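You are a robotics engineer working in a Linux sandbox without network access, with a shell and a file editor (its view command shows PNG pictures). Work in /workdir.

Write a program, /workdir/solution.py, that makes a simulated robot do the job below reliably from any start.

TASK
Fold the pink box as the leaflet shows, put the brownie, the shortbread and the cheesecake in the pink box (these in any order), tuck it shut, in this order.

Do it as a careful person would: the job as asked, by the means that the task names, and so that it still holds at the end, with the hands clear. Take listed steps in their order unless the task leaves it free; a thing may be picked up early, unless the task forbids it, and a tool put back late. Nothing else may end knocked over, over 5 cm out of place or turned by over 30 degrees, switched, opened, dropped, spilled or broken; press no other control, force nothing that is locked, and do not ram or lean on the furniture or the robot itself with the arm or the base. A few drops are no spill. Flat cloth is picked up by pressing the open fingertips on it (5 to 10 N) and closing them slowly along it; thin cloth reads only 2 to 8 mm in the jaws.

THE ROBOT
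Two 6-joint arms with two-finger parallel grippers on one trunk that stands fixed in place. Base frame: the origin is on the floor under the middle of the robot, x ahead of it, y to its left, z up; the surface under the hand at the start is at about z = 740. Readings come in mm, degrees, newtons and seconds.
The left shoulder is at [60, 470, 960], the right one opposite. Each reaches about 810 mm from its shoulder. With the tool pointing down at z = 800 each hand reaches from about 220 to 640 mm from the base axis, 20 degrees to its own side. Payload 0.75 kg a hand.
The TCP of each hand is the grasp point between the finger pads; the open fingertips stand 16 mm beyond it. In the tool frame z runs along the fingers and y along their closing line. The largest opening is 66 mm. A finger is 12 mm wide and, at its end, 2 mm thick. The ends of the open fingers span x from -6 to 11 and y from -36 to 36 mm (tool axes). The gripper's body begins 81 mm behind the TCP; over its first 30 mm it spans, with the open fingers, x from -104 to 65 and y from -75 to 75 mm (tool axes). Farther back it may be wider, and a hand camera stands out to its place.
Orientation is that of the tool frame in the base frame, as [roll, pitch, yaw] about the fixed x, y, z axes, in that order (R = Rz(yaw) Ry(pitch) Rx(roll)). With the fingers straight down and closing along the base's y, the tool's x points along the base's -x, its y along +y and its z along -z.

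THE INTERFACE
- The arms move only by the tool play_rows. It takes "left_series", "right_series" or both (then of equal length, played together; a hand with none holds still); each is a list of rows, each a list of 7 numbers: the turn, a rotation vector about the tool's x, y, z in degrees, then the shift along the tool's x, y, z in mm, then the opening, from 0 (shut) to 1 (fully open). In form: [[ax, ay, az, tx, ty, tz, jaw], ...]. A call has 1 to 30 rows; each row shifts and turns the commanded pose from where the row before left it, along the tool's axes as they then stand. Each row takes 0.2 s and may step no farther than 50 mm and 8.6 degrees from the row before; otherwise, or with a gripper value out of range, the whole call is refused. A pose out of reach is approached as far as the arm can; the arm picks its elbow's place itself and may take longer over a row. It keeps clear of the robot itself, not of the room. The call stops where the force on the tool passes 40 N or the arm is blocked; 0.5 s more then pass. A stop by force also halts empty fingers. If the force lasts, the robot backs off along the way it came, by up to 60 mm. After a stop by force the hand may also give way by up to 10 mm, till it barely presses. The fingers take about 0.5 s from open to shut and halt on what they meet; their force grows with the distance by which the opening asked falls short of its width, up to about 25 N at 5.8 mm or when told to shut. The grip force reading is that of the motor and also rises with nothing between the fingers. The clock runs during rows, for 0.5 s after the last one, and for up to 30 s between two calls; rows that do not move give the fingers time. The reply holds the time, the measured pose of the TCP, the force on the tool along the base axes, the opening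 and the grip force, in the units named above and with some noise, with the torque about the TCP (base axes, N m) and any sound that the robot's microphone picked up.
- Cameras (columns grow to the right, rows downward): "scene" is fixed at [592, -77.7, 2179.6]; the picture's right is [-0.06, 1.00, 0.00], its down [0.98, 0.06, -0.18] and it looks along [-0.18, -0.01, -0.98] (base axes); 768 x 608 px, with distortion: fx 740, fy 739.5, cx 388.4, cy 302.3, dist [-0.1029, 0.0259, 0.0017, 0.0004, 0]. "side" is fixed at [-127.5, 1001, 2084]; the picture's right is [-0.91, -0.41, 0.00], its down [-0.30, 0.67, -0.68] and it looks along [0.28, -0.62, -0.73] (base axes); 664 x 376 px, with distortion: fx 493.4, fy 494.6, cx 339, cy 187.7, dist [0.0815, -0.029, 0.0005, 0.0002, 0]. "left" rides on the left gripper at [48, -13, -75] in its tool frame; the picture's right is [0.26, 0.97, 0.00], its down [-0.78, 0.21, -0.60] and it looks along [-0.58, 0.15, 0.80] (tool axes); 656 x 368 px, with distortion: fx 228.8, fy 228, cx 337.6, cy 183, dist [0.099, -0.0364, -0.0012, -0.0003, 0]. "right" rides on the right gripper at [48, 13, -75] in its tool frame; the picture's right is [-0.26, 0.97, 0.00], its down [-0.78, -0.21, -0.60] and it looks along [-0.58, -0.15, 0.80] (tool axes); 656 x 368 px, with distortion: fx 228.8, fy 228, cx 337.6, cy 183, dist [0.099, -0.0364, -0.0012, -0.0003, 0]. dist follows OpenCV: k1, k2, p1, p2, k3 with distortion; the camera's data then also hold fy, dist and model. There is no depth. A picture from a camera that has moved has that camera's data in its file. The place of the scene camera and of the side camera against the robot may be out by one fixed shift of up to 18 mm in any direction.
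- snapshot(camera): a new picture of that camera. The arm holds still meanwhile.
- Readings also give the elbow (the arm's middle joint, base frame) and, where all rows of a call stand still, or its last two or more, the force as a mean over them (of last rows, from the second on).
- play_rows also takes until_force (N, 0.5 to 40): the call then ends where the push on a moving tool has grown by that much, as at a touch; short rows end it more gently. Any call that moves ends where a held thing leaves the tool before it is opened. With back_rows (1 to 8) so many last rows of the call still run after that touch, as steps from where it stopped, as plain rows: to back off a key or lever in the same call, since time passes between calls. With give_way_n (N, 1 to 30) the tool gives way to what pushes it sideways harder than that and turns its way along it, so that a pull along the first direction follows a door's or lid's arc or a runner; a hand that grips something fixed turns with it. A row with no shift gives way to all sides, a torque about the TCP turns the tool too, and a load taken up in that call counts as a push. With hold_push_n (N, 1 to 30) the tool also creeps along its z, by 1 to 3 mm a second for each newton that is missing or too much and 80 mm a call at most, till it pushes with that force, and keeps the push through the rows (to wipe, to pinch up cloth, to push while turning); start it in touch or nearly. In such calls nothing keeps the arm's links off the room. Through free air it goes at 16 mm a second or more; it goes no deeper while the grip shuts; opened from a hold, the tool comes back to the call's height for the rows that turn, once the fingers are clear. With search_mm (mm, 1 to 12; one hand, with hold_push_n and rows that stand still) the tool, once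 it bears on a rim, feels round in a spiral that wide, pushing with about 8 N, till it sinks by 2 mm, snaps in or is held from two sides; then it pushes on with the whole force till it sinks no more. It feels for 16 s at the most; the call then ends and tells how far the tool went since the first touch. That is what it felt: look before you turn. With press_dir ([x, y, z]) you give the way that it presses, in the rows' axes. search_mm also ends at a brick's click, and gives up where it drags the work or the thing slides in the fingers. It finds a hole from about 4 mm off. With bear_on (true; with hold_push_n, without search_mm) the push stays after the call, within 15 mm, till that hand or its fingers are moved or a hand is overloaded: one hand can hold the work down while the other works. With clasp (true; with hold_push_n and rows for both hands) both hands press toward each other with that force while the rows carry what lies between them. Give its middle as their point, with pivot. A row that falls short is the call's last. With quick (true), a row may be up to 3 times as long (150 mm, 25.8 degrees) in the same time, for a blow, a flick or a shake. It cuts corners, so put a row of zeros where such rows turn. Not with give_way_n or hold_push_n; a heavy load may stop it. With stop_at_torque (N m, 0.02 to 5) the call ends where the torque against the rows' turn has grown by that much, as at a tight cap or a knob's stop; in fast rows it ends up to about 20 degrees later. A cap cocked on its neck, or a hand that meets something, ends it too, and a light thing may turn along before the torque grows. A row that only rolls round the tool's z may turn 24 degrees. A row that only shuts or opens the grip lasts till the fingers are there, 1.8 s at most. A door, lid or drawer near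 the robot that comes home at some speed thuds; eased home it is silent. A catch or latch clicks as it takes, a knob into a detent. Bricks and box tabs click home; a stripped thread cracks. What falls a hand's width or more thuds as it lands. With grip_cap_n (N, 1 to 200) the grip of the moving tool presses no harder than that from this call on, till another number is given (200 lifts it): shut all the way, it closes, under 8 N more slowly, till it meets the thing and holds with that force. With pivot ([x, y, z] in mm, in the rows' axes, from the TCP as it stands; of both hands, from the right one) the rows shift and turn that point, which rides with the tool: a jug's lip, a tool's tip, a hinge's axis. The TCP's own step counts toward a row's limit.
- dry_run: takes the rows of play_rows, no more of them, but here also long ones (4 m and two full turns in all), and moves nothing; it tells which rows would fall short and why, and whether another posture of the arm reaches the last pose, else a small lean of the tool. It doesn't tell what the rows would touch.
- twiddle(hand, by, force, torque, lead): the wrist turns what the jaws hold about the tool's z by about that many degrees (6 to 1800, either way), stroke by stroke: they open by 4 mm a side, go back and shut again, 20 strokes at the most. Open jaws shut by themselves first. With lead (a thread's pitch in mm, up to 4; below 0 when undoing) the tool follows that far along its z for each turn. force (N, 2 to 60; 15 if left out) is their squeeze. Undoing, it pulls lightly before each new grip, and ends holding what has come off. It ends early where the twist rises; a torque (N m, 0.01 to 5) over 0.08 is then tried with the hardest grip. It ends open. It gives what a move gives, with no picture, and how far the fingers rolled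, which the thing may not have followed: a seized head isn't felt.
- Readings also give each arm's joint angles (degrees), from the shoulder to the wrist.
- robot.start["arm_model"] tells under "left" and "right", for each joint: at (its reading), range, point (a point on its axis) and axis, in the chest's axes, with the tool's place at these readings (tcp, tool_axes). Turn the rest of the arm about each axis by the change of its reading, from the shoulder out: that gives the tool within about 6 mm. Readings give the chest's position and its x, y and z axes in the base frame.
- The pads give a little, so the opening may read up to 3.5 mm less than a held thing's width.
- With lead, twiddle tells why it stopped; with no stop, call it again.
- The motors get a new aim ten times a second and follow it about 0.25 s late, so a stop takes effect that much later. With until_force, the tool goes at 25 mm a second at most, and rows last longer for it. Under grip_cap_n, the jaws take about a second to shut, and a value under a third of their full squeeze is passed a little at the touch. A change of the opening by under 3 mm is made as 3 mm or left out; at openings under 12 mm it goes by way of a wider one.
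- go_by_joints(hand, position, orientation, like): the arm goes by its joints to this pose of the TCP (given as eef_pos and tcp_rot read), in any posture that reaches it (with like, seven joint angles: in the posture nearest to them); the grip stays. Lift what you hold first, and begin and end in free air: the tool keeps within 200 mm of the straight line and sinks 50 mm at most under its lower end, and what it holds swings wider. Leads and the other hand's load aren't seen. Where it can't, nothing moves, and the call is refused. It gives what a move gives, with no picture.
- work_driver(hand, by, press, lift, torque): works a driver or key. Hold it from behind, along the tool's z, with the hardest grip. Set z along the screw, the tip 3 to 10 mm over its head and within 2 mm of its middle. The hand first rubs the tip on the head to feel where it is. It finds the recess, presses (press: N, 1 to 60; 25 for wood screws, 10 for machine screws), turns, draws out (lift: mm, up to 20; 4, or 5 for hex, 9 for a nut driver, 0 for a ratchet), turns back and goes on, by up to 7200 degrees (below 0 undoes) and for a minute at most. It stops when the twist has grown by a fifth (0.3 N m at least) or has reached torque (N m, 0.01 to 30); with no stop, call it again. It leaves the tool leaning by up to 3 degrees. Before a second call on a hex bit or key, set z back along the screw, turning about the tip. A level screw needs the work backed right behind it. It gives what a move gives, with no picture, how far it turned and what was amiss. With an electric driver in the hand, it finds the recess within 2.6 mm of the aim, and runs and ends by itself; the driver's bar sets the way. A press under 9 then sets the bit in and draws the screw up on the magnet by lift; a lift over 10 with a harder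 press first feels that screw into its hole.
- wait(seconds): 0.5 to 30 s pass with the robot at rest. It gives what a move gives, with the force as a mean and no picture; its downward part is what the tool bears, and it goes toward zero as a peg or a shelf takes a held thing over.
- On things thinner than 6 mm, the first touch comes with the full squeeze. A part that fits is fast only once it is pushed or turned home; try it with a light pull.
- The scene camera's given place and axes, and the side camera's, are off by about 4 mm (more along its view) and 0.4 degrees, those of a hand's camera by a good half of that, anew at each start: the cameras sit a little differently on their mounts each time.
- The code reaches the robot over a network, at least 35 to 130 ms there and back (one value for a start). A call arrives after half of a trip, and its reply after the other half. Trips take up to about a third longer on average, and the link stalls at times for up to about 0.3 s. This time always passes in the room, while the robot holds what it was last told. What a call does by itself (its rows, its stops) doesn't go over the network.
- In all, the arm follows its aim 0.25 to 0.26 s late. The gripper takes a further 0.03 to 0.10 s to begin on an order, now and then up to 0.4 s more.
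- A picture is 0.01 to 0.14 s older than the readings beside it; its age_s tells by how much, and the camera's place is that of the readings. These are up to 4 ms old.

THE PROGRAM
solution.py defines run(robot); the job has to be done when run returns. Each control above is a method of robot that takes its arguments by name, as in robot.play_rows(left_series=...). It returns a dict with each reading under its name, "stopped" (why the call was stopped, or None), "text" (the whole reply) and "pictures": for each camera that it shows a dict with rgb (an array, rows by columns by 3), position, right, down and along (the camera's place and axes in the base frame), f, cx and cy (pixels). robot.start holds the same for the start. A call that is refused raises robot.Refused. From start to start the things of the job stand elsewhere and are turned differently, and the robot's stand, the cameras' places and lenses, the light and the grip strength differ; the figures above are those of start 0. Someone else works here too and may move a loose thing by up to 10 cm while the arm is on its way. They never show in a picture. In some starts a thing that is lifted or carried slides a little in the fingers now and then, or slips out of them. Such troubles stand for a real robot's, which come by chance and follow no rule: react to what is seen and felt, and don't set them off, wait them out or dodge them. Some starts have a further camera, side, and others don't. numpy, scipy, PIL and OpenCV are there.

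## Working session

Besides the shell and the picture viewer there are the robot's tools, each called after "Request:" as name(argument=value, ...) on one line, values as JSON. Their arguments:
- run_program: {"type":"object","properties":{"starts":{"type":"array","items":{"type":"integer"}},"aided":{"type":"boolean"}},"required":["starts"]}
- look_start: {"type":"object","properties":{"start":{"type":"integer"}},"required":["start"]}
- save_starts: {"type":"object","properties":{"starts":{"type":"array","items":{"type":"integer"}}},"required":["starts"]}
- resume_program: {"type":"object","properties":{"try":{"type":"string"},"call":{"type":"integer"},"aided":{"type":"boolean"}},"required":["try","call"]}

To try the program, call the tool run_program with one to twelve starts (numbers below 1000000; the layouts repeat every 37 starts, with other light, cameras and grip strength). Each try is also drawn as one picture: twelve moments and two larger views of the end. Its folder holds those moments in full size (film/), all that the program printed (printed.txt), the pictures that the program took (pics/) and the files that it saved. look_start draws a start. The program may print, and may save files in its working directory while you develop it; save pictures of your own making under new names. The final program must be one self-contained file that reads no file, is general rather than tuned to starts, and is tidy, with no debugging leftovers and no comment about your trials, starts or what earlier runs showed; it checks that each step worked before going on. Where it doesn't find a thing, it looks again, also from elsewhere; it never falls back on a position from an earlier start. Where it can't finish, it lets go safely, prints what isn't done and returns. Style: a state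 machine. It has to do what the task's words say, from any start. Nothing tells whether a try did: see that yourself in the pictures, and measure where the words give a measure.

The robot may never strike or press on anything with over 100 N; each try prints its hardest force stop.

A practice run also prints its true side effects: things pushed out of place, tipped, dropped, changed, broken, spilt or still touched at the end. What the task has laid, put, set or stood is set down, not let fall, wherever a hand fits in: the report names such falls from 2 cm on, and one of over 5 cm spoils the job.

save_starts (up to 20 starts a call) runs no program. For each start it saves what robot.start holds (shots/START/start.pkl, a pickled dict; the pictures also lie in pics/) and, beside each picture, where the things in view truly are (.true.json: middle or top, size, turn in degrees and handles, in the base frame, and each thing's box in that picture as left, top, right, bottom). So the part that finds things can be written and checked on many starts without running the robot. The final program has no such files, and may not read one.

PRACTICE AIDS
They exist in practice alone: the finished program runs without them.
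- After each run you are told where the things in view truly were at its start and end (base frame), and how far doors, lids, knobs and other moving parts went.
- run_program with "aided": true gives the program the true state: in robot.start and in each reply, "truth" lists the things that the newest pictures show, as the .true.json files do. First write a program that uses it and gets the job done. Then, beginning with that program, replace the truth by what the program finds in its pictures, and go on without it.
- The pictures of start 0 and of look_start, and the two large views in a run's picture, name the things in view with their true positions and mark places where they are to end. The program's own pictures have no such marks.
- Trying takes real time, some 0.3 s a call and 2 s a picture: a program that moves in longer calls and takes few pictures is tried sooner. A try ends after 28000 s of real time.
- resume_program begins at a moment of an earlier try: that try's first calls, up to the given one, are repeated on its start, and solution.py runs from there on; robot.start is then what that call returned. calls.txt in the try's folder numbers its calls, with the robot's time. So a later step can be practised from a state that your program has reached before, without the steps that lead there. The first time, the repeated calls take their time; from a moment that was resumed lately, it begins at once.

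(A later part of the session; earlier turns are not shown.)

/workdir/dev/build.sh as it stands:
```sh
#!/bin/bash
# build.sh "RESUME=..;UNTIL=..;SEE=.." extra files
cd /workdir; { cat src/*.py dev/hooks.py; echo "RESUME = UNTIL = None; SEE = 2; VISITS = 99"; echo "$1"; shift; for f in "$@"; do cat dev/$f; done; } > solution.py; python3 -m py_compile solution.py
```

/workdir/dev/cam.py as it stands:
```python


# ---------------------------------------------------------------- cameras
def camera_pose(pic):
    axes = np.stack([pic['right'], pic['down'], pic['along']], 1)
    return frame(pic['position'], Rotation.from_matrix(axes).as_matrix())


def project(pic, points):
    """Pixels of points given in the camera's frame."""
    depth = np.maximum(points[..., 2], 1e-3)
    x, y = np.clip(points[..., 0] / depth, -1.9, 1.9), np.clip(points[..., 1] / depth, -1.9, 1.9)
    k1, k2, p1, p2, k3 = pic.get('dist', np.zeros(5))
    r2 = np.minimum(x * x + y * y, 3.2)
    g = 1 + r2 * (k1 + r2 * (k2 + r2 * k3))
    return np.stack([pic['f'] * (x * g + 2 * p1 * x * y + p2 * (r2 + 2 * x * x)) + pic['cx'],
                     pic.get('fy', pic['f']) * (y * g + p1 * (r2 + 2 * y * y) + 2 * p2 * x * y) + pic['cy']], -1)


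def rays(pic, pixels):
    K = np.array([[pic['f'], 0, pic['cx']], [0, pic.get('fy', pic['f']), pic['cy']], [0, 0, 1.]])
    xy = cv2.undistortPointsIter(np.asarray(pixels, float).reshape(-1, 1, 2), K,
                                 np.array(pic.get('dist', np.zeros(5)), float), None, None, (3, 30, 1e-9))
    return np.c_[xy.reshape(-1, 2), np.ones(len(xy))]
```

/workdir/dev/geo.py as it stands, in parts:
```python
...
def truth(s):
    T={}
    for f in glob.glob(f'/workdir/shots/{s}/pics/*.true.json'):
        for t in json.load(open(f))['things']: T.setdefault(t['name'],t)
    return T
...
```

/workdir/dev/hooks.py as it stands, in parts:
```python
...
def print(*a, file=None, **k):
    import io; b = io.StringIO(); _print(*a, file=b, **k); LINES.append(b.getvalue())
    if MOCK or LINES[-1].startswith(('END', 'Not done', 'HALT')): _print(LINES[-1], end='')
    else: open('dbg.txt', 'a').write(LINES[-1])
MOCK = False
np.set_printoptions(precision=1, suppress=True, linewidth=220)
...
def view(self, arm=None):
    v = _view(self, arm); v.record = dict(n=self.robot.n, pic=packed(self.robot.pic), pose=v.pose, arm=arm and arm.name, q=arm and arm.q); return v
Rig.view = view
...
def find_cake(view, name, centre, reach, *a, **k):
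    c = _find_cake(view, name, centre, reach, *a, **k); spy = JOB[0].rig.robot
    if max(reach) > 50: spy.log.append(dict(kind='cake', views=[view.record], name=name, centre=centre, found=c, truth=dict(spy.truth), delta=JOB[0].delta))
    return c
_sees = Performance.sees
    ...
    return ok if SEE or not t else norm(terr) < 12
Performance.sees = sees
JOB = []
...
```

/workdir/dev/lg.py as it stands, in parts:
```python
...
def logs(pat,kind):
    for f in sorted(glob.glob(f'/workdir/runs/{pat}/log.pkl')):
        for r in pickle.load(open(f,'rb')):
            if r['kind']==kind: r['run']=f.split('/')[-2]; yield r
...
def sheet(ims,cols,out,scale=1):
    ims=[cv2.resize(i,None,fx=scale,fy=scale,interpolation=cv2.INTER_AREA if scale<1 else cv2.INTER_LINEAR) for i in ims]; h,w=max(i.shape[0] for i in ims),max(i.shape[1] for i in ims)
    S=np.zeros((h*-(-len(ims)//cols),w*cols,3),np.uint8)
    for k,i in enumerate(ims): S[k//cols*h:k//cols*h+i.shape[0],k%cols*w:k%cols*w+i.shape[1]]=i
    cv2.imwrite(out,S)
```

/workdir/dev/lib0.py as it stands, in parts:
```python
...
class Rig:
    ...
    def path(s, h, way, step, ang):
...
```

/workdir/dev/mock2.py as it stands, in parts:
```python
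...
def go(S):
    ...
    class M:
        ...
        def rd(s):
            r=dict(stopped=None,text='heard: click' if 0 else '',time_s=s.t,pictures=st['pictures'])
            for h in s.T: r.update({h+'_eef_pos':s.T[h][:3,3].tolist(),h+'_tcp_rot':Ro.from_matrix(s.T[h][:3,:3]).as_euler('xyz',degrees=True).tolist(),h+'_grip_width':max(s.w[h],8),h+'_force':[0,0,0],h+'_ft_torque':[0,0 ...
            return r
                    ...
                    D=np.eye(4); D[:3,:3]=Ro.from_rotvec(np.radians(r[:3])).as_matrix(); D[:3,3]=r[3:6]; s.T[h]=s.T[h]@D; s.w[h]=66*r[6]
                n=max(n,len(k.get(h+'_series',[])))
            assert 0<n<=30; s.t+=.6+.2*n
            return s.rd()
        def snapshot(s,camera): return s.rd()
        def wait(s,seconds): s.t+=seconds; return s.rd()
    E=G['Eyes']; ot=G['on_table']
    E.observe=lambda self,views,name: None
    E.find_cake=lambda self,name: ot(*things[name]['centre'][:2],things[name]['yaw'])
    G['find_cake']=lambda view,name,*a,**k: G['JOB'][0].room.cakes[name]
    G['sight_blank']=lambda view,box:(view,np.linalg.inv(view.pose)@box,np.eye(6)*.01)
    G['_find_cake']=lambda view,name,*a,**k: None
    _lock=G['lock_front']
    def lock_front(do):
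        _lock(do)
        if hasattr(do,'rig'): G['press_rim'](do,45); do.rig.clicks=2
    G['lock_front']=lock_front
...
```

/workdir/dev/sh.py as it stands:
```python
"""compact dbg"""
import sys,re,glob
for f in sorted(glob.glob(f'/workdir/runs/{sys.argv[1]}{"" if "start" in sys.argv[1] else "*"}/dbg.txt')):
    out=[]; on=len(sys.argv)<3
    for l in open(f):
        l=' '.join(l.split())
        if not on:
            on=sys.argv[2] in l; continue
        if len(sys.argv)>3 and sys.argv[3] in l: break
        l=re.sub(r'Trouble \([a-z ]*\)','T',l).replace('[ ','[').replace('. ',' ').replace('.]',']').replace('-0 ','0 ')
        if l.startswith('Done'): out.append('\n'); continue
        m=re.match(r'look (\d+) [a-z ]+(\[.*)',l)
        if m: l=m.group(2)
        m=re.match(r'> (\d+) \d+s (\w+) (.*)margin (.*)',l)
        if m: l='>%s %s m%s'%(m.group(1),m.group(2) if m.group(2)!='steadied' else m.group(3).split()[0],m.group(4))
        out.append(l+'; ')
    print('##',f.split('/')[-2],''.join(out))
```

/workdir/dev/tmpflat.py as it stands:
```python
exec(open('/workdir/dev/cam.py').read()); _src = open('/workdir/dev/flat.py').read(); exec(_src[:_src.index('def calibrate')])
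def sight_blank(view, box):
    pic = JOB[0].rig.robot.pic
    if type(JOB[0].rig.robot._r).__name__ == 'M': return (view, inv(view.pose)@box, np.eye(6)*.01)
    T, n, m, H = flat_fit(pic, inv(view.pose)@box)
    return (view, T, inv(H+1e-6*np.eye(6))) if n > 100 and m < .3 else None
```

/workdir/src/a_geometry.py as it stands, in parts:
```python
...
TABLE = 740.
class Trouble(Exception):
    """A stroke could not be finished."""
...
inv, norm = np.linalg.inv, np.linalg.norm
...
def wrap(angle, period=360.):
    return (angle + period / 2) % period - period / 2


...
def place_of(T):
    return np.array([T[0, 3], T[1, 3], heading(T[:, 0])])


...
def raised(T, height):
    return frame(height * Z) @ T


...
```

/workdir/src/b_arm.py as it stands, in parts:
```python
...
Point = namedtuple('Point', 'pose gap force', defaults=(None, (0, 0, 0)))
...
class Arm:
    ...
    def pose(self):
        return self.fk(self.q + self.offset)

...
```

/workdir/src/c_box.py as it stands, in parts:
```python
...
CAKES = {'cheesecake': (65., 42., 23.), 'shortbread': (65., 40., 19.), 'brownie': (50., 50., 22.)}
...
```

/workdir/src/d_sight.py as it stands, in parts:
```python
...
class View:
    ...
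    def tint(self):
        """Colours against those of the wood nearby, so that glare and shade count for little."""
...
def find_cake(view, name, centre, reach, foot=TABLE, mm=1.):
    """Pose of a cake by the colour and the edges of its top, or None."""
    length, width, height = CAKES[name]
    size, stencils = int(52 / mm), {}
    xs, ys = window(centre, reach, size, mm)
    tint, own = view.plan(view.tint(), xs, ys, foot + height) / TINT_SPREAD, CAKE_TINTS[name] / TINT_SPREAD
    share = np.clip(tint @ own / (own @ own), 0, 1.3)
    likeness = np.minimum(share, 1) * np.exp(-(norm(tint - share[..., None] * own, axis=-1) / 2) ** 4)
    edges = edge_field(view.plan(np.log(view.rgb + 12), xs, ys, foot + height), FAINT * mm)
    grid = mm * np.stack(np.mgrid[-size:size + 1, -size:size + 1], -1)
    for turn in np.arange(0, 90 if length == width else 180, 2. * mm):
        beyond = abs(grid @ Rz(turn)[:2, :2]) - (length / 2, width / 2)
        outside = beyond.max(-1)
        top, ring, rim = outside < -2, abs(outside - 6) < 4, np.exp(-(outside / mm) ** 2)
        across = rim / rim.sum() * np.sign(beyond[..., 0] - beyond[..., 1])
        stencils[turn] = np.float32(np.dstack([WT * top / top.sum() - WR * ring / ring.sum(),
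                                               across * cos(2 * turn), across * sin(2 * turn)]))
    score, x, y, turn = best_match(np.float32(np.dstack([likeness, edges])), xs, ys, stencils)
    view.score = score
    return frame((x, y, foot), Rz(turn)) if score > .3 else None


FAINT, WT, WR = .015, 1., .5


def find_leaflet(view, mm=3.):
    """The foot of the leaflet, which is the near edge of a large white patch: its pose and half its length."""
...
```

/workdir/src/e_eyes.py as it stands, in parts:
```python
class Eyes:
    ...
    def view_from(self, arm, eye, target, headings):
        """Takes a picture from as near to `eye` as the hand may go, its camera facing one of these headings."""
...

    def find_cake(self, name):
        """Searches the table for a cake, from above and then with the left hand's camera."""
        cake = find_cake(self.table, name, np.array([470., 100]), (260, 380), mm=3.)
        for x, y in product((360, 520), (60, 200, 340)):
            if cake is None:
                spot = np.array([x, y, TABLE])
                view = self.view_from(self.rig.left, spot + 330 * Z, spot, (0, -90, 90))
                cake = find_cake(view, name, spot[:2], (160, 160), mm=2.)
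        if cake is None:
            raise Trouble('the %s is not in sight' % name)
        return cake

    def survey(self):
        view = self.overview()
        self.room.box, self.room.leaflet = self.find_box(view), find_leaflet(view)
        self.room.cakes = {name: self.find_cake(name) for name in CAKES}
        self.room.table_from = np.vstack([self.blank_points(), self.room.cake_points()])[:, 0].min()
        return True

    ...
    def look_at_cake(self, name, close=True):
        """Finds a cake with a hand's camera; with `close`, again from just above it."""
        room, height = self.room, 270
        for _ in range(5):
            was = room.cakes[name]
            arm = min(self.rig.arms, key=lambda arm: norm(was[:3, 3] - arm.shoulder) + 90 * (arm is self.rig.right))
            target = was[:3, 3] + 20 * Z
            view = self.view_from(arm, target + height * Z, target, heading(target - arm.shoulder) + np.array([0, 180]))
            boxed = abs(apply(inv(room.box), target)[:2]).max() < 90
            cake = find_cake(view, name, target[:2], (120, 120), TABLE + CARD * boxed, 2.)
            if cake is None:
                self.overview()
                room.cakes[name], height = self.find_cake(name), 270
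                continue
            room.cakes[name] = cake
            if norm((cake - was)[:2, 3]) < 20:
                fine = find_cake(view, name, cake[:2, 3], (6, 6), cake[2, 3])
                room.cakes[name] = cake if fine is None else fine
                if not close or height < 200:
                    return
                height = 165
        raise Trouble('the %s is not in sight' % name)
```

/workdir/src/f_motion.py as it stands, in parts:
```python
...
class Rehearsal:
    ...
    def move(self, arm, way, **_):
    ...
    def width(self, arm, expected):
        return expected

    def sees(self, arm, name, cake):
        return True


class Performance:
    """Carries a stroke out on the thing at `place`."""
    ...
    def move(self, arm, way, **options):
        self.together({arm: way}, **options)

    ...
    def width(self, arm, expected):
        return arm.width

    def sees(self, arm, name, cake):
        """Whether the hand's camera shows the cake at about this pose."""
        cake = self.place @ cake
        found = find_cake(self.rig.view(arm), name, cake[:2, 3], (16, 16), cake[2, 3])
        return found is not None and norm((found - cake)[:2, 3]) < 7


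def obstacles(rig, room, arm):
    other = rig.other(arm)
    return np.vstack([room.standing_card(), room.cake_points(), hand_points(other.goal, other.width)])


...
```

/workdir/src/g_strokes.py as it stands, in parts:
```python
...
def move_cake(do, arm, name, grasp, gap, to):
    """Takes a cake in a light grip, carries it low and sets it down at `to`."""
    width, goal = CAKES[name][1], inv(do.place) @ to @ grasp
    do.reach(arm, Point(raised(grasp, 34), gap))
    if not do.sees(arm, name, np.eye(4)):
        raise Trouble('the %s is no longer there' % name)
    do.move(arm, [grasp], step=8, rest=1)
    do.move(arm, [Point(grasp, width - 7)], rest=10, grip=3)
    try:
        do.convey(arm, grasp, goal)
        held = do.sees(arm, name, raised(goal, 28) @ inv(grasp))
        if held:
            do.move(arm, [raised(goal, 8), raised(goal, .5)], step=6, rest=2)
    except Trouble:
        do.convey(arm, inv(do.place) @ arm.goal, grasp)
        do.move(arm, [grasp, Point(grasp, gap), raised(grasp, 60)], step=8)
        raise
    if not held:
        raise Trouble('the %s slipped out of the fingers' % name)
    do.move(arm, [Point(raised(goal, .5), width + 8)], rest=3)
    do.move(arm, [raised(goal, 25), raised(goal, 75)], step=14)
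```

```bash
cd /workdir; cat > /tmp/c2.py <<'E'
import sys; sys.path.insert(0,'/workdir/dev'); from ck1 import *
for tag,v,n,p,foot,reach,mm in C:
    if mm==3 or 'start24' in tag: continue
    c=G['_find_cake'](v,n,np.round(p[:2]),reach,foot,mm); s=v.score
    if c is None: continue
    c=G['_find_cake'](v,n,c[:2,3],(6,6),foot,1.)
    e=place_of(c)-p; e[2]=wrap(e[2],90 if n=='brownie' else 180)
    print(tag,v.record['n'],v.record['arm'][0],n[:2],p.round(),'h%d'%(v.pose[2,3]-740),'%.2f %.2f'%(s,v.score),e)
E
python3 /tmp/c2.py | cut -c1-110 | awk 'NR%1==0' | head -75; python3 dev/sh.py 082_start1 | cut -c1-600 | head -3
```

```text
1_start1cake 5 l br [360.  90. 157.] h329 1.29 1.36 [ -4. -10.  -1.]
1_start1cake 40 l br [363.  94. 157.] h284 1.36 1.48 [-2.7 -2.7 -1. ]
1_start1cake 42 l br [363.  94. 157.] h182 1.42 1.57 [-1.7 -1.7  1. ]
1_start1cake 55 l br [406. 151. 154.] h290 0.76 0.82 [ 35.3 -14.7   8. ]
1_start1cake 61 l br [406. 151. 154.] h186 1.39 1.55 [-1.7 -1.7  0. ]
1_start1cake 76 l br [523. 212. 170.] h291 1.48 1.57 [-2.7 -2.7  2. ]
1_start1cake 78 l sh [553.  47. -67.] h246 1.82 1.87 [-1.7 -2.7  1. ]
1_start1cake 80 l sh [553.  47. -67.] h150 1.74 1.86 [-0.7 -1.7  1. ]
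1_start1cake 95 l sh [541. 313. -44.] h288 1.83 1.87 [-2.7 -2.7  0. ]
1_start2cake 40 l ch [341. 182.  30.] h289 1.62 1.65 [-1.2 -0.8  2. ]
1_start2cake 42 l ch [341. 182.  30.] h182 1.65 1.69 [-1.2 -0.8  0. ]
1_start2cake 53 l ch [344. 331.  49.] h288 1.54 1.59 [-2.2 -1.8  1. ]
1_start2cake 55 l br [635. 114. -22.] h247 1.50 1.55 [ 0.8 -0.8  0. ]
1_start2cake 57 l br [635. 114. -22.] h141 1.54 1.58 [-1.2  0.2  0. ]
1_start2cake 73 l br [675. 184. -17.] h249 1.44 1.49 [-1.2 -0.8  1. ]
1_start2cake 77 l br [675. 184. -17.] h284 1.44 1.49 [-0.2 -0.8 -1. ]
1_start2cake 79 l br [675. 184. -17.] h144 1.49 1.52 [-1.2  0.2 -1. ]
1_start2cake 95 l br [544. 210. -24.] h250 1.44 1.42 [-1.2 -0.8  0. ]
1_start5cake 94 l ch [ 647.  286. -109.] h286 1.75 1.81 [-0.3 -0.9 -1. ]
1_start5cake 96 l ch [ 647.  286. -109.] h138 1.60 1.71 [-0.3  0.1 -1. ]
1_start5cake 112 l ch [ 541.  288. -111.] h289 1.63 1.69 [-0.3 -0.9  1. ]
2_start1cake 5 l br [360.  90. 157.] h329 1.28 1.37 [ -4. -10.  -1.]
2_start1cake 51 l br [363.  93. 157.] h284 1.35 1.48 [-3.2 -2.3 -1. ]
2_start1cake 53 l br [363.  93. 157.] h184 1.40 1.57 [-2.2 -1.3  1. ]
2_start1cake 71 l br [522. 210. 179.] h292 1.48 1.58 [-3.2 -2.3  1. ]
2_start1cake 73 l sh [553.  46. -67.] h250 1.82 1.87 [-1.2 -1.3  1. ]
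2_start1cake 75 l sh [553.  46. -67.] h150 1.74 1.86 [-0.2 -0.3  1. ]
2_start1cake 92 l sh [538. 311. -45.] h288 1.84 1.88 [-2.2 -2.3  1. ]
2_start10cake 45 l sh [451. 132.  28.] h289 1.72 1.78 [-2.  2.  0.]
2_start10cake 47 l sh [451. 132.  28.] h182 1.64 1.75 [-3.  1.  0.]
2_start10cake 64 l sh [444. 211.  34.] h292 1.64 1.68 [-3.  2.  0.]
2_start10cake 66 l br [332.  65. -30.] h293 1.12 1.23 [-1.  1.  0.]
2_start10cake 68 l br [332.  65. -30.] h187 1.25 1.37 [-1.  1.  0.]
2_start10cake 95 l br [341. 248.  -4.] h289 1.12 1.16 [-3. -0.  0.]
2_start10cake 97 l ch [503. -13.  -1.] h249 1.74 1.77 [-1.  2.  1.]
2_start10cake 99 l ch [503. -13.  -1.] h143 1.75 1.79 [-2.  2.  1.]
2_start10cake 119 l ch [541. 267.  25.] h289 1.67 1.73 [-3.  2.  1.]
2_start10cake 1632 l ch [541. 267.  25.] h184 1.60 1.67 [-3.  2.  1.]
2_start10cake 1655 l ch [407.  52. 179.] h250 1.68 1.71 [-1.  1.  1.]
2_start10cake 1665 l sh [444. 211.  34.] h185 1.64 1.72 [-3.  1.  0.]
2_start10cake 1686 l sh [329.  55. 179.] h286 1.20 1.26 [-1.  1.  1.]
2_start10cake 1696 l br [341. 248.  -4.] h185 1.34 1.39 [-3. -0.  0.]
2_start10cake 1721 l br [361. -10.  -1.] h290 1.65 1.70 [-1.  1.  1.]
2_start16cake 44 l br [314. 124.   6.] h289 1.16 1.21 [-1.9  0.1  0. ]
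2_start16cake 48 l br [314. 124.   6.] h182 1.03 1.15 [-0.9  1.1  0. ]
2_start17cake 44 l br [331. 135. -77.] h288 1.33 1.42 [1.3 1.3 1. ]
2_start17cake 46 l br [331. 135. -77.] h184 1.37 1.51 [1.3 1.3 1. ]
2_start17cake 60 l br [340. 211. -70.] h290 1.21 1.28 [1.3 1.3 0. ]
2_start17cake 62 l ch [ 618.  142. -109.] h289 1.72 1.78 [-0.7  1.3 -1. ]
2_start17cake 64 l ch [ 618.  142. -109.] h142 1.72 1.81 [-1.7  0.3 -1. ]
2_start17cake 78 l ch [ 539.  211. -106.] h254 1.66 1.74 [0.3 0.3 0. ]
2_start3cake 45 l sh [ 509.   80. -118.] h287 1.75 1.81 [-0.8  2.1  0. ]
2_start3cake 47 l sh [ 509.   80. -118.] h182 1.63 1.73 [-0.8  1.1  0. ]
2_start3cake 65 l sh [ 498.  210. -107.] h288 1.69 1.75 [ 0.2  2.1 -1. ]
2_start3cake 67 l br [331.  72. 149.] h288 1.25 1.33 [2.2 2.1 1. ]
2_start3cake 71 l br [331.  72. 149.] h185 1.19 1.32 [ 1.2  1.1 -1. ]
2_start1sees 59 l br [363.  93. 157.] h131 1.63 1.63 [-1.2  0.7  1. ]
2_start1sees 81 l sh [553.  46. -67.] h102 1.79 1.79 [ 0.8 -3.3  1. ]
2_start10sees 53 l sh [451. 132.  28.] h130 1.68 1.68 [-3. -0.  0.]
2_start10sees 74 l br [332.  65. -30.] h129 1.42 1.42 [-1. -0.  0.]
2_start10sees 105 l ch [503. -13.  -1.] h141 1.73 1.73 [-1.  1.  1.]
2_start10sees 1636 l ch [541. 267.  25.] h128 1.66 1.66 [-4. -0.  1.]
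2_start10sees 1667 l sh [444. 211.  34.] h130 1.78 1.78 [-3.  1.  0.]
2_start10sees 1702 l br [341. 248.  -4.] h129 1.43 1.43 [-3. -1.  0.]
2_start16sees 54 l br [314. 124.   6.] h129 1.26 1.26 [-0.9  0.1  0. ]
2_start17sees 51 l br [331. 135. -77.] h128 1.72 1.72 [ 0.3  0.3 -1. ]
2_start17sees 69 l ch [ 618.  142. -109.] h134 1.70 1.70 [-0.7 -1.7 -1. ]
2_start3sees 53 l sh [ 509.   80. -118.] h130 1.70 1.70 [0.2 0.1 0. ]
2_start3sees 74 l br [331.  72. 149.] h130 1.47 1.47 [1.2 0.1 1. ]
## 082_start1 
cal [8, 8] [0.5 0.1 -0.7 -2.4 0.9 1.4] [0.9 0.2 -0.1 -0.8 -2 -1.2]; delta [3.2 3.3 0 ]; 
cake brownie [360.0, 90.0, 751.0] 0 err [-3.2 -1.3 1 ]; >53 move_cake m51; sees 59 brownie True 0.65 [2 2] true [3.2 1.3 0 ] w 65.9; sees 66 brownie False 0.26 False true [0.2 0.3 -3 ] w 44.8; cake brownie [519.0, 207.0, 751.0] 0 err [-2.2 -2.3 1 ]; cake shortbread [550.0, 43.0, 749.0] 0 err [-0.2 -0.3 1 ]; >75 move_cake m28; sees 81 shortbread True 0.93 [1 -2] true [0.2 0.3 -0.5] w 55.9; sees 87 shortbread False 0.53 [-11 8] true [-2.8 1.3 -7.5] w 34.3; cake shortbread [535.0, 308.0, 749.0] 0 err [-2.2 -2.3 1 ]; 
```

```bash
cd /workdir; cat > /tmp/c3.py <<'E'
import sys; sys.path.insert(0,'/workdir/dev'); from ck1 import *
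cur={}
def bm(plan,xs,ys,stencils):
    M=np.max([cv2.matchTemplate(plan,s,cv2.TM_CCORR) for s in stencils.values()],0); h=len(next(iter(stencils.values())))//2
    d=np.hypot(xs[h:-h,None]-cur['p'][0],ys[None,h:-h]-cur['p'][1]); cur['pos']=M[d<cur['r']].max(); cur['neg']=M[d>65].max(); return 0,0,0,0
G['best_match']=bm
hidden={('S2','shortbread'),('S9','shortbread'),('S10','shortbread'),('S17','shortbread'),('S24','cheesecake'),('S25','cheesecake'),('S30','cheesecake'),('S33','shortbread'),('S34','shortbread')}
C2=[c for c in C if c[6]>1 and 'start24' not in c[0] and (c[0],c[2]) not in hidden and (c[2]=='brownie' or hash(c[0])%2)]
for c in C2:
    t=c[1].tint(); c[1].tint=lambda t=t:t
for par in ((.015,1,.5),(.01,1,.5),(.022,1,.5),(.015,.7,.35),(.015,1,.2),(.01,.7,.2)):
    G['FAINT'],G['WT'],G['WR']=par; out={}
    for tag,v,n,p,foot,reach,mm in C2:
        cur.update(p=p,r=12 if mm<3 else 32); G['_find_cake'](v,n,np.round(p[:2]) if mm<3 else np.array([470.,100]),reach,foot,mm); out.setdefault((mm,n=='brownie'),[]).append((cur['pos'],cur['neg']))
    print(par)
    for k,l in sorted(out.items()): l=np.array(l); print('  ',k,'pos',np.sort(l[:,0])[:5].round(2).tolist(),'neg',np.sort(l[:,1])[-5:].round(2).tolist())
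E
time python3 /tmp/c3.py
```

```text
(0.015, 1, 0.5)
   (2.0, False) pos [1.600000023841858, 1.6299999952316284, 1.7400000095367432, 1.75, 1.8200000524520874] neg [0.4300000071525574, 0.5, 0.5099999904632568, 0.5400000214576721, 0.6700000166893005]
   (2.0, True) pos [0.4300000071525574, 1.0299999713897705, 1.1200000047683716, 1.1200000047683716, 1.159999966621399] neg [0.5299999713897705, 0.5400000214576721, 0.5899999737739563, 0.6600000262260437, 0.7900000214576721]
   (3.0, False) pos [0.9100000262260437, 1.409999966621399, 1.4800000190734863, 1.5199999809265137, 1.5700000524520874] neg [0.9100000262260437, 0.9300000071525574, 0.9300000071525574, 0.9599999785423279, 1.0299999713897705]
   (3.0, True) pos [0.7300000190734863, 0.8700000047683716, 0.949999988079071, 1.0099999904632568, 1.0299999713897705] neg [0.6100000143051147, 0.6299999952316284, 0.6399999856948853, 0.6399999856948853, 0.6399999856948853]
(0.01, 1, 0.5)
   (2.0, False) pos [1.600000023841858, 1.6399999856948853, 1.7400000095367432, 1.75, 1.8300000429153442] neg [0.4399999976158142, 0.5199999809265137, 0.5299999713897705, 0.5600000023841858, 0.6800000071525574]
   (2.0, True) pos [0.4399999976158142, 1.0399999618530273, 1.1399999856948853, 1.1399999856948853, 1.1699999570846558] neg [0.5699999928474426, 0.5799999833106995, 0.6000000238418579, 0.6700000166893005, 0.7900000214576721]
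   (3.0, False) pos [0.9200000166893005, 1.4299999475479126, 1.4900000095367432, 1.5499999523162842, 1.600000023841858] neg [0.9599999785423279, 0.9599999785423279, 0.9700000286102295, 1.0, 1.0700000524520874]
   (3.0, True) pos [0.7300000190734863, 0.8799999952316284, 0.9700000286102295, 1.0299999713897705, 1.0499999523162842] neg [0.6399999856948853, 0.6399999856948853, 0.6499999761581421, 0.6700000166893005, 0.6700000166893005]
(0.022, 1, 0.5)
   (2.0, False) pos [1.590000033378601, 1.6100000143051147, 1.7300000190734863, 1.7300000190734863, 1.809999942779541] neg [0.4099999964237213, 0.44999998807907104, 0.49000000953674316, 0.5099999904632568, 0.6499999761581421]
   (2.0, True) pos [0.41999998688697815, 1.0099999904632568, 1.0800000429153442, 1.100000023841858, 1.1299999952316284] neg [0.5099999904632568, 0.5099999904632568, 0.5899999737739563, 0.6399999856948853, 0.7799999713897705]
   (3.0, False) pos [0.8899999856948853, 1.3799999952316284, 1.4700000286102295, 1.4700000286102295, 1.5299999713897705] neg [0.8799999952316284, 0.8799999952316284, 0.8899999856948853, 0.9100000262260437, 0.9700000286102295]
   (3.0, True) pos [0.7099999785423279, 0.8500000238418579, 0.9200000166893005, 0.9800000190734863, 1.0] neg [0.5799999833106995, 0.6000000238418579, 0.6000000238418579, 0.6200000047683716, 0.6200000047683716]
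(0.015, 0.7, 0.35)
   (2.0, False) pos [1.3200000524520874, 1.3799999952316284, 1.4500000476837158, 1.4600000381469727, 1.5299999713897705] neg [0.4300000071525574, 0.5, 0.5199999809265137, 0.5299999713897705, 0.6499999761581421]
   (2.0, True) pos [0.3499999940395355, 0.8700000047683716, 0.949999988079071, 0.9900000095367432, 1.0099999904632568] neg [0.5400000214576721, 0.5400000214576721, 0.5899999737739563, 0.6200000047683716, 0.6600000262260437]
   (3.0, False) pos [0.75, 1.1699999570846558, 1.2799999713897705, 1.2799999713897705, 1.3200000524520874] neg [0.8399999737739563, 0.8399999737739563, 0.8399999737739563, 0.8500000238418579, 0.9100000262260437]
   (3.0, True) pos [0.5899999737739563, 0.7099999785423279, 0.8100000023841858, 0.8700000047683716, 0.8999999761581421] neg [0.6100000143051147, 0.6100000143051147, 0.6299999952316284, 0.6399999856948853, 0.6399999856948853]
(0.015, 1, 0.2)
   (2.0, False) pos [1.600000023841858, 1.6299999952316284, 1.75, 1.7599999904632568, 1.840000033378601] neg [0.4300000071525574, 0.5099999904632568, 0.5299999713897705, 0.5400000214576721, 0.6800000071525574]
   (2.0, True) pos [0.44999998807907104, 1.1200000047683716, 1.2100000381469727, 1.25, 1.2699999809265137] neg [0.5600000023841858, 0.5699999928474426, 0.6000000238418579, 0.6800000071525574, 0.8399999737739563]
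   (3.0, False) pos [0.9100000262260437, 1.4199999570846558, 1.5, 1.5299999713897705, 1.5800000429153442] neg [0.9700000286102295, 0.9800000190734863, 1.0199999809265137, 1.0399999618530273, 1.100000023841858]
   (3.0, True) pos [0.7599999904632568, 0.9200000166893005, 1.0800000429153442, 1.090000033378601, 1.1299999952316284] neg [0.6600000262260437, 0.6600000262260437, 0.6700000166893005, 0.6700000166893005, 0.6700000166893005]
(0.01, 0.7, 0.2)
   (2.0, False) pos [1.3300000429153442, 1.3899999856948853, 1.4600000381469727, 1.4700000286102295, 1.5399999618530273] neg [0.4399999976158142, 0.5400000214576721, 0.5400000214576721, 0.5600000023841858, 0.6600000262260437]
   (2.0, True) pos [0.36000001430511475, 0.9200000166893005, 1.0199999809265137, 1.0700000524520874, 1.0800000429153442] neg [0.5899999737739563, 0.5899999737739563, 0.6000000238418579, 0.6499999761581421, 0.6800000071525574]
   (3.0, False) pos [0.7599999904632568, 1.2000000476837158, 1.2999999523162842, 1.309999942779541, 1.340000033378601] neg [0.8600000143051147, 0.8899999856948853, 0.9100000262260437, 0.9200000166893005, 0.9900000095367432]
   (3.0, True) pos [0.6200000047683716, 0.75, 0.8700000047683716, 0.9599999785423279, 0.9800000190734863] neg [0.6299999952316284, 0.6499999761581421, 0.6499999761581421, 0.6700000166893005, 0.6800000071525574]
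real	1m27.352s
user	1m24.335s
sys	0m1.274s
```

```bash
cd /workdir; cat > /tmp/e3.py <<'E'
import sys; sys.path.insert(0,'/workdir/dev'); from ed import *
sub(D,"FAINT, WT, WR = .015, 1., .5\n\n\n","")
sub(D,"FAINT * mm",".015 * mm")
sub(D,"WT * top / top.sum() - WR * ring / ring.sum()","top / top.sum() - .25 * ring / ring.sum()")
sub(D,"if score > .3 else None\n\n\ndef find_leaflet","if score > 1 else None\n\n\ndef find_leaflet")
cut(G,"    do.move(arm, [Point(grasp, width - 7)]","    except Trouble:","""    do.move(arm, [Point(grasp, width - 7)], rest=10, grip=3)
    do.move(arm, [Point(grasp, width - 17)], rest=4)
    try:
        do.convey(arm, grasp, goal)
        held = do.width(arm, width) > width - 13
        if held:
            do.move(arm, [raised(goal, 8), raised(goal, .5)], step=6, rest=2)
""")
sub(G,"if not do.sees(arm, name, np.eye(4)):","if not do.sees(arm, name):")
sub(F,"    def sees(self, arm, name, cake):\n        return True","    def sees(self, arm, name):\n        return True")
cut(F,'''    def sees(self, arm, name, cake):
        """''','def obstacles','''    def sees(self, arm, name):
        """Whether the hand's camera shows the cake still in its place."""
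        found = find_cake(self.rig.view(arm), name, self.place[:2, 3], (16, 16), self.place[2, 3])
        return found is not None and norm((found - self.place)[:2, 3]) < 6


''')
cut(E,"    def find_cake(self, name):","    def survey",'''    def find_cake(self, name, not_at=None):
        """Searches the table for a cake, from above and then with the left hand's camera."""
        cake = find_cake(self.table, name, np.array([470., 100]), (260, 380), mm=3.)
        if cake is not None and not_at is not None and norm((cake - not_at)[:2, 3]) < 30:
            cake = None
        for x, y in product((360, 520), (60, 200, 340)):
            if cake is None:
                spot = np.array([x, y, TABLE])
                view = self.view_from(self.rig.left, spot + 330 * Z, spot, (0, -90, 90))
                cake = find_cake(view, name, spot[:2], (160, 160), mm=2.)
        if cake is None:
            raise Trouble('the %s is not in sight' % name)
        return cake

''')
sub(E,"self.find_cake(name), 270","self.find_cake(name, was), 270")
cut(K,"def sees(self","Performance.sees =","""def sees(self, arm, name):
    if MOCK: return True
    ok = _sees(self, arm, name); spy = self.rig.robot; t = spy.truth.get(name)
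    print('    sees', spy.n, name, ok, '%.2f' % LASTV[0].score, 'true', t and np.array(t['centre'])+JOB[0].delta*(1, 1, 0)-self.place[:3, 3]-CAKES[name][2]/2*Z)
    return ok
_convey = Performance.convey
def convey(self, arm, start, end):
    w = arm.width; _convey(self, arm, start, end); print('    width', w, arm.width)
Performance.convey = convey
""")
sub(K,"q=arm and arm.q); return v","q=arm and arm.q); LASTV[:] = [v]; return v")
sub(K,"MOCK = False","MOCK = False; LASTV = []")
sub(K,"if max(reach) > 50: spy.log.append(dict(kind='cake', views=[view.record], name=name, centre=centre, found=c,","if max(reach) > 10: spy.log.append(dict(kind='cake' if max(reach) > 50 else 'sees', views=[view.record], name=name, centre=centre, found=c,")
sub('/workdir/dev/mock2.py',"E.find_cake=lambda self,name:","E.find_cake=lambda self,name,was=None:")
sub('/workdir/dev/mock2.py',"max(s.w[h],8)","(max(s.w[h],8) if not 22<s.w[h]<34 else s.w[h]+8)")
E
python3 /tmp/e3.py; dev/build.sh "SEE=0" tmpflat.py
cat > /tmp/v1.py <<'E'
import sys; sys.path.insert(0,'/workdir/dev'); from lg import *
R=list(logs('082_start10','look')); print(len(R))
for i,r in enumerate(R): print(i,r['name'],r['views'][0]['arm'][0],end='; ')
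pick=[int(a) for a in sys.argv[1:]]
sheet([img(v) for i in pick for v in R[i]['views']],2,'/tmp/s.png',1.15)
E
python3 /tmp/v1.py 13 15 24
```

```text
109
0 far side r; 1 far side r; 2 far side r; 3 far side r; 4 far side r; 5 far side r; 6 far side r; 7 far side r; 8 far side r; 9 far side r; 10 far side r; 11 far side r; 12 far side r; 13 far side r; 14 far side r; 15 far side r; 16 near side r; 17 near side r; 18 near side r; 19 near side r; 20 far back ear r; 21 far back ear r; 22 far back ear r; 23 near back ear r; 24 near back ear r; 25 near front ear r; 26 near front ear r; 27 far front ear r; 28 far front ear r; 29 inner r; 30 inner r; 31 inner r; 32 front r; 33 front l; 34 front l; 35 front l; 36 front l; 37 front l; 38 front l; 39 front l; 40 front l; 41 front l; 42 front l; 43 far wing r; 44 far wing r; 45 far wing r; 46 far wing r; 47 far wing r; 48 far wing r; 49 far wing r; 50 far wing r; 51 far wing r; 52 far wing r; 53 far wing r; 54 far wing r; 55 far wing r; 56 flap r; 57 flap r; 58 flap r; 59 flap r; 60 flap r; 61 flap r; 62 flap r; 63 flap r; 64 flap r; 65 flap r; 66 near wing r; 67 near wing r; 68 near wing r; 69 near wing r; 70 near wing r; 71 near wing r; 72 near back ear r; 73 near back ear r; 74 near back ear r; 75 far back ear r; 76 far back ear r; 77 lid r; 78 lid r; 79 lid r; 80 base l; 81 front l; 82 front l; 83 front l; 84 far wing r; 85 flap r; 86 near wing r; 87 near back ear r; 88 far back ear r; 89 lid r; 90 base l; 91 base l; 92 base l; 93 base l; 94 base l; 95 base l; 96 base l; 97 base l; 98 flap l; 99 flap l; 100 flap l; 101 flap l; 102 flap l; 103 flap l; 104 flap l; 105 flap l; 106 flap l; 107 flap l; 108 flap l; 
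```

View /tmp/s.png

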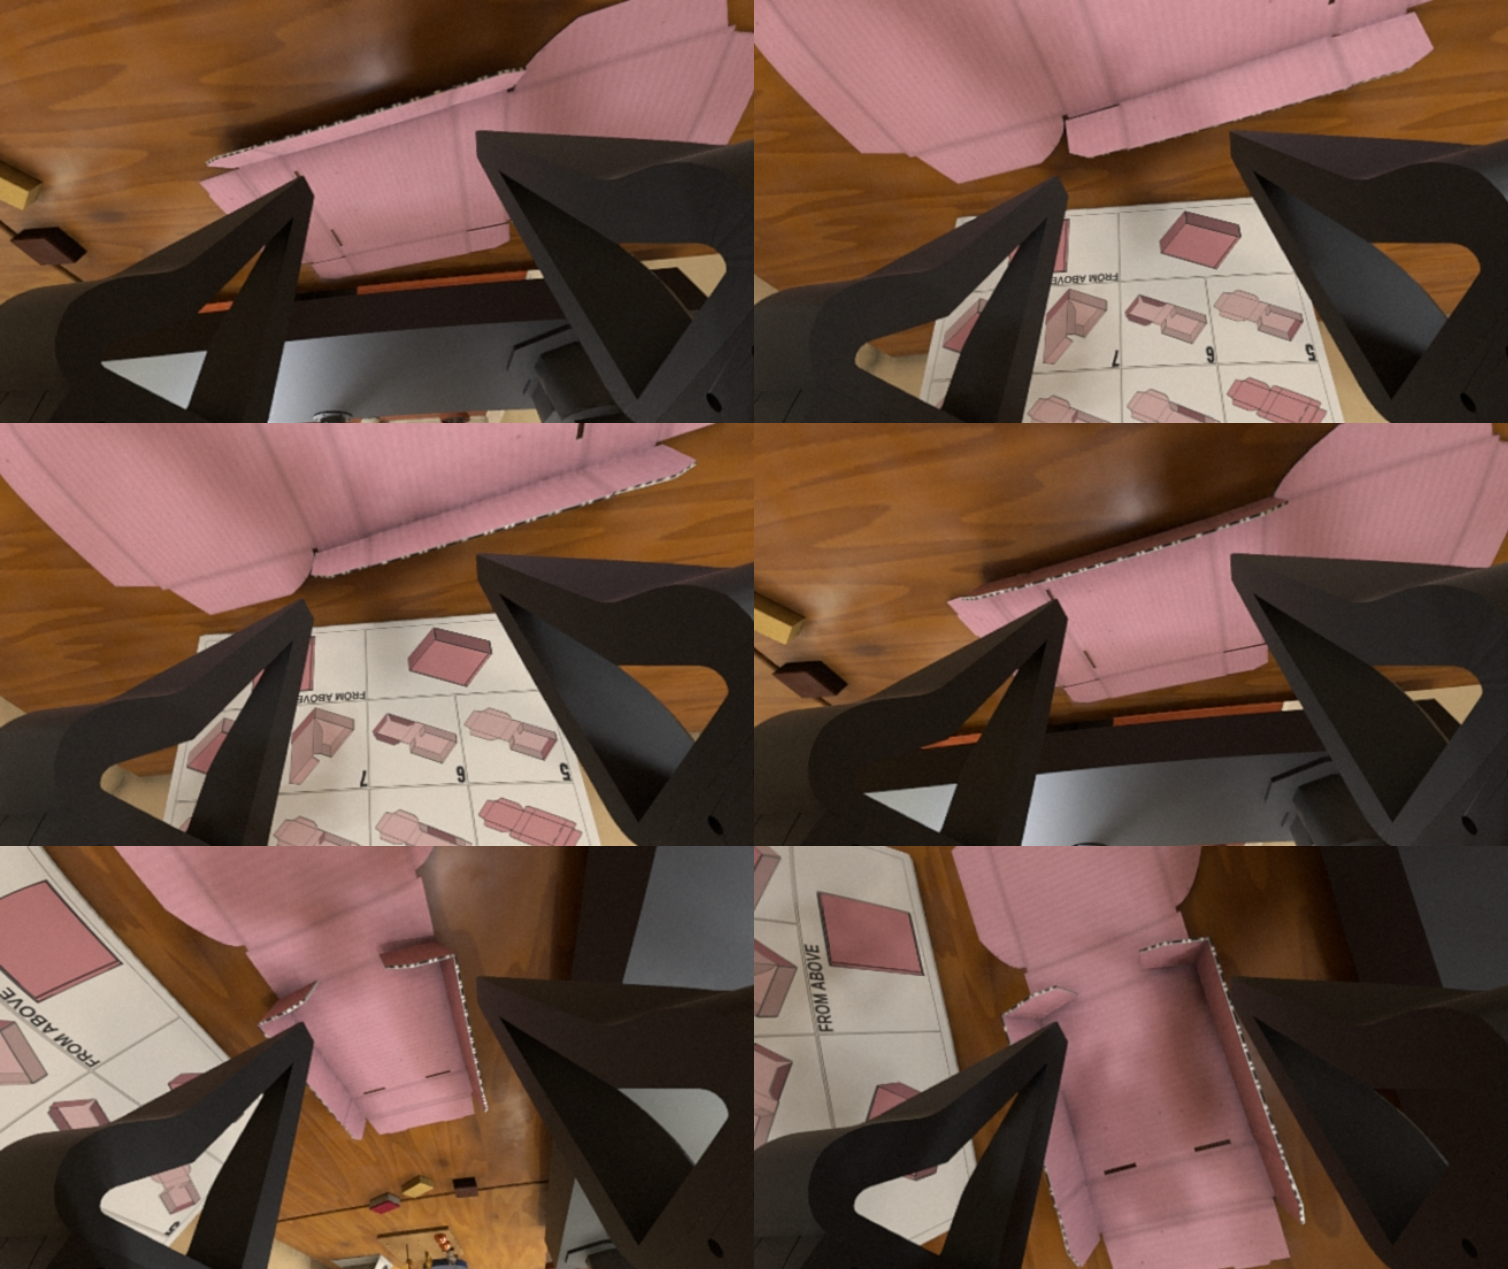

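```bash
cd /workdir; python3 /tmp/v1.py 31 42 71 >/dev/null; cp /tmp/s.png /tmp/s1.png; python3 /tmp/v1.py 97 99 107 >/dev/null
```

```text
(no output)
```

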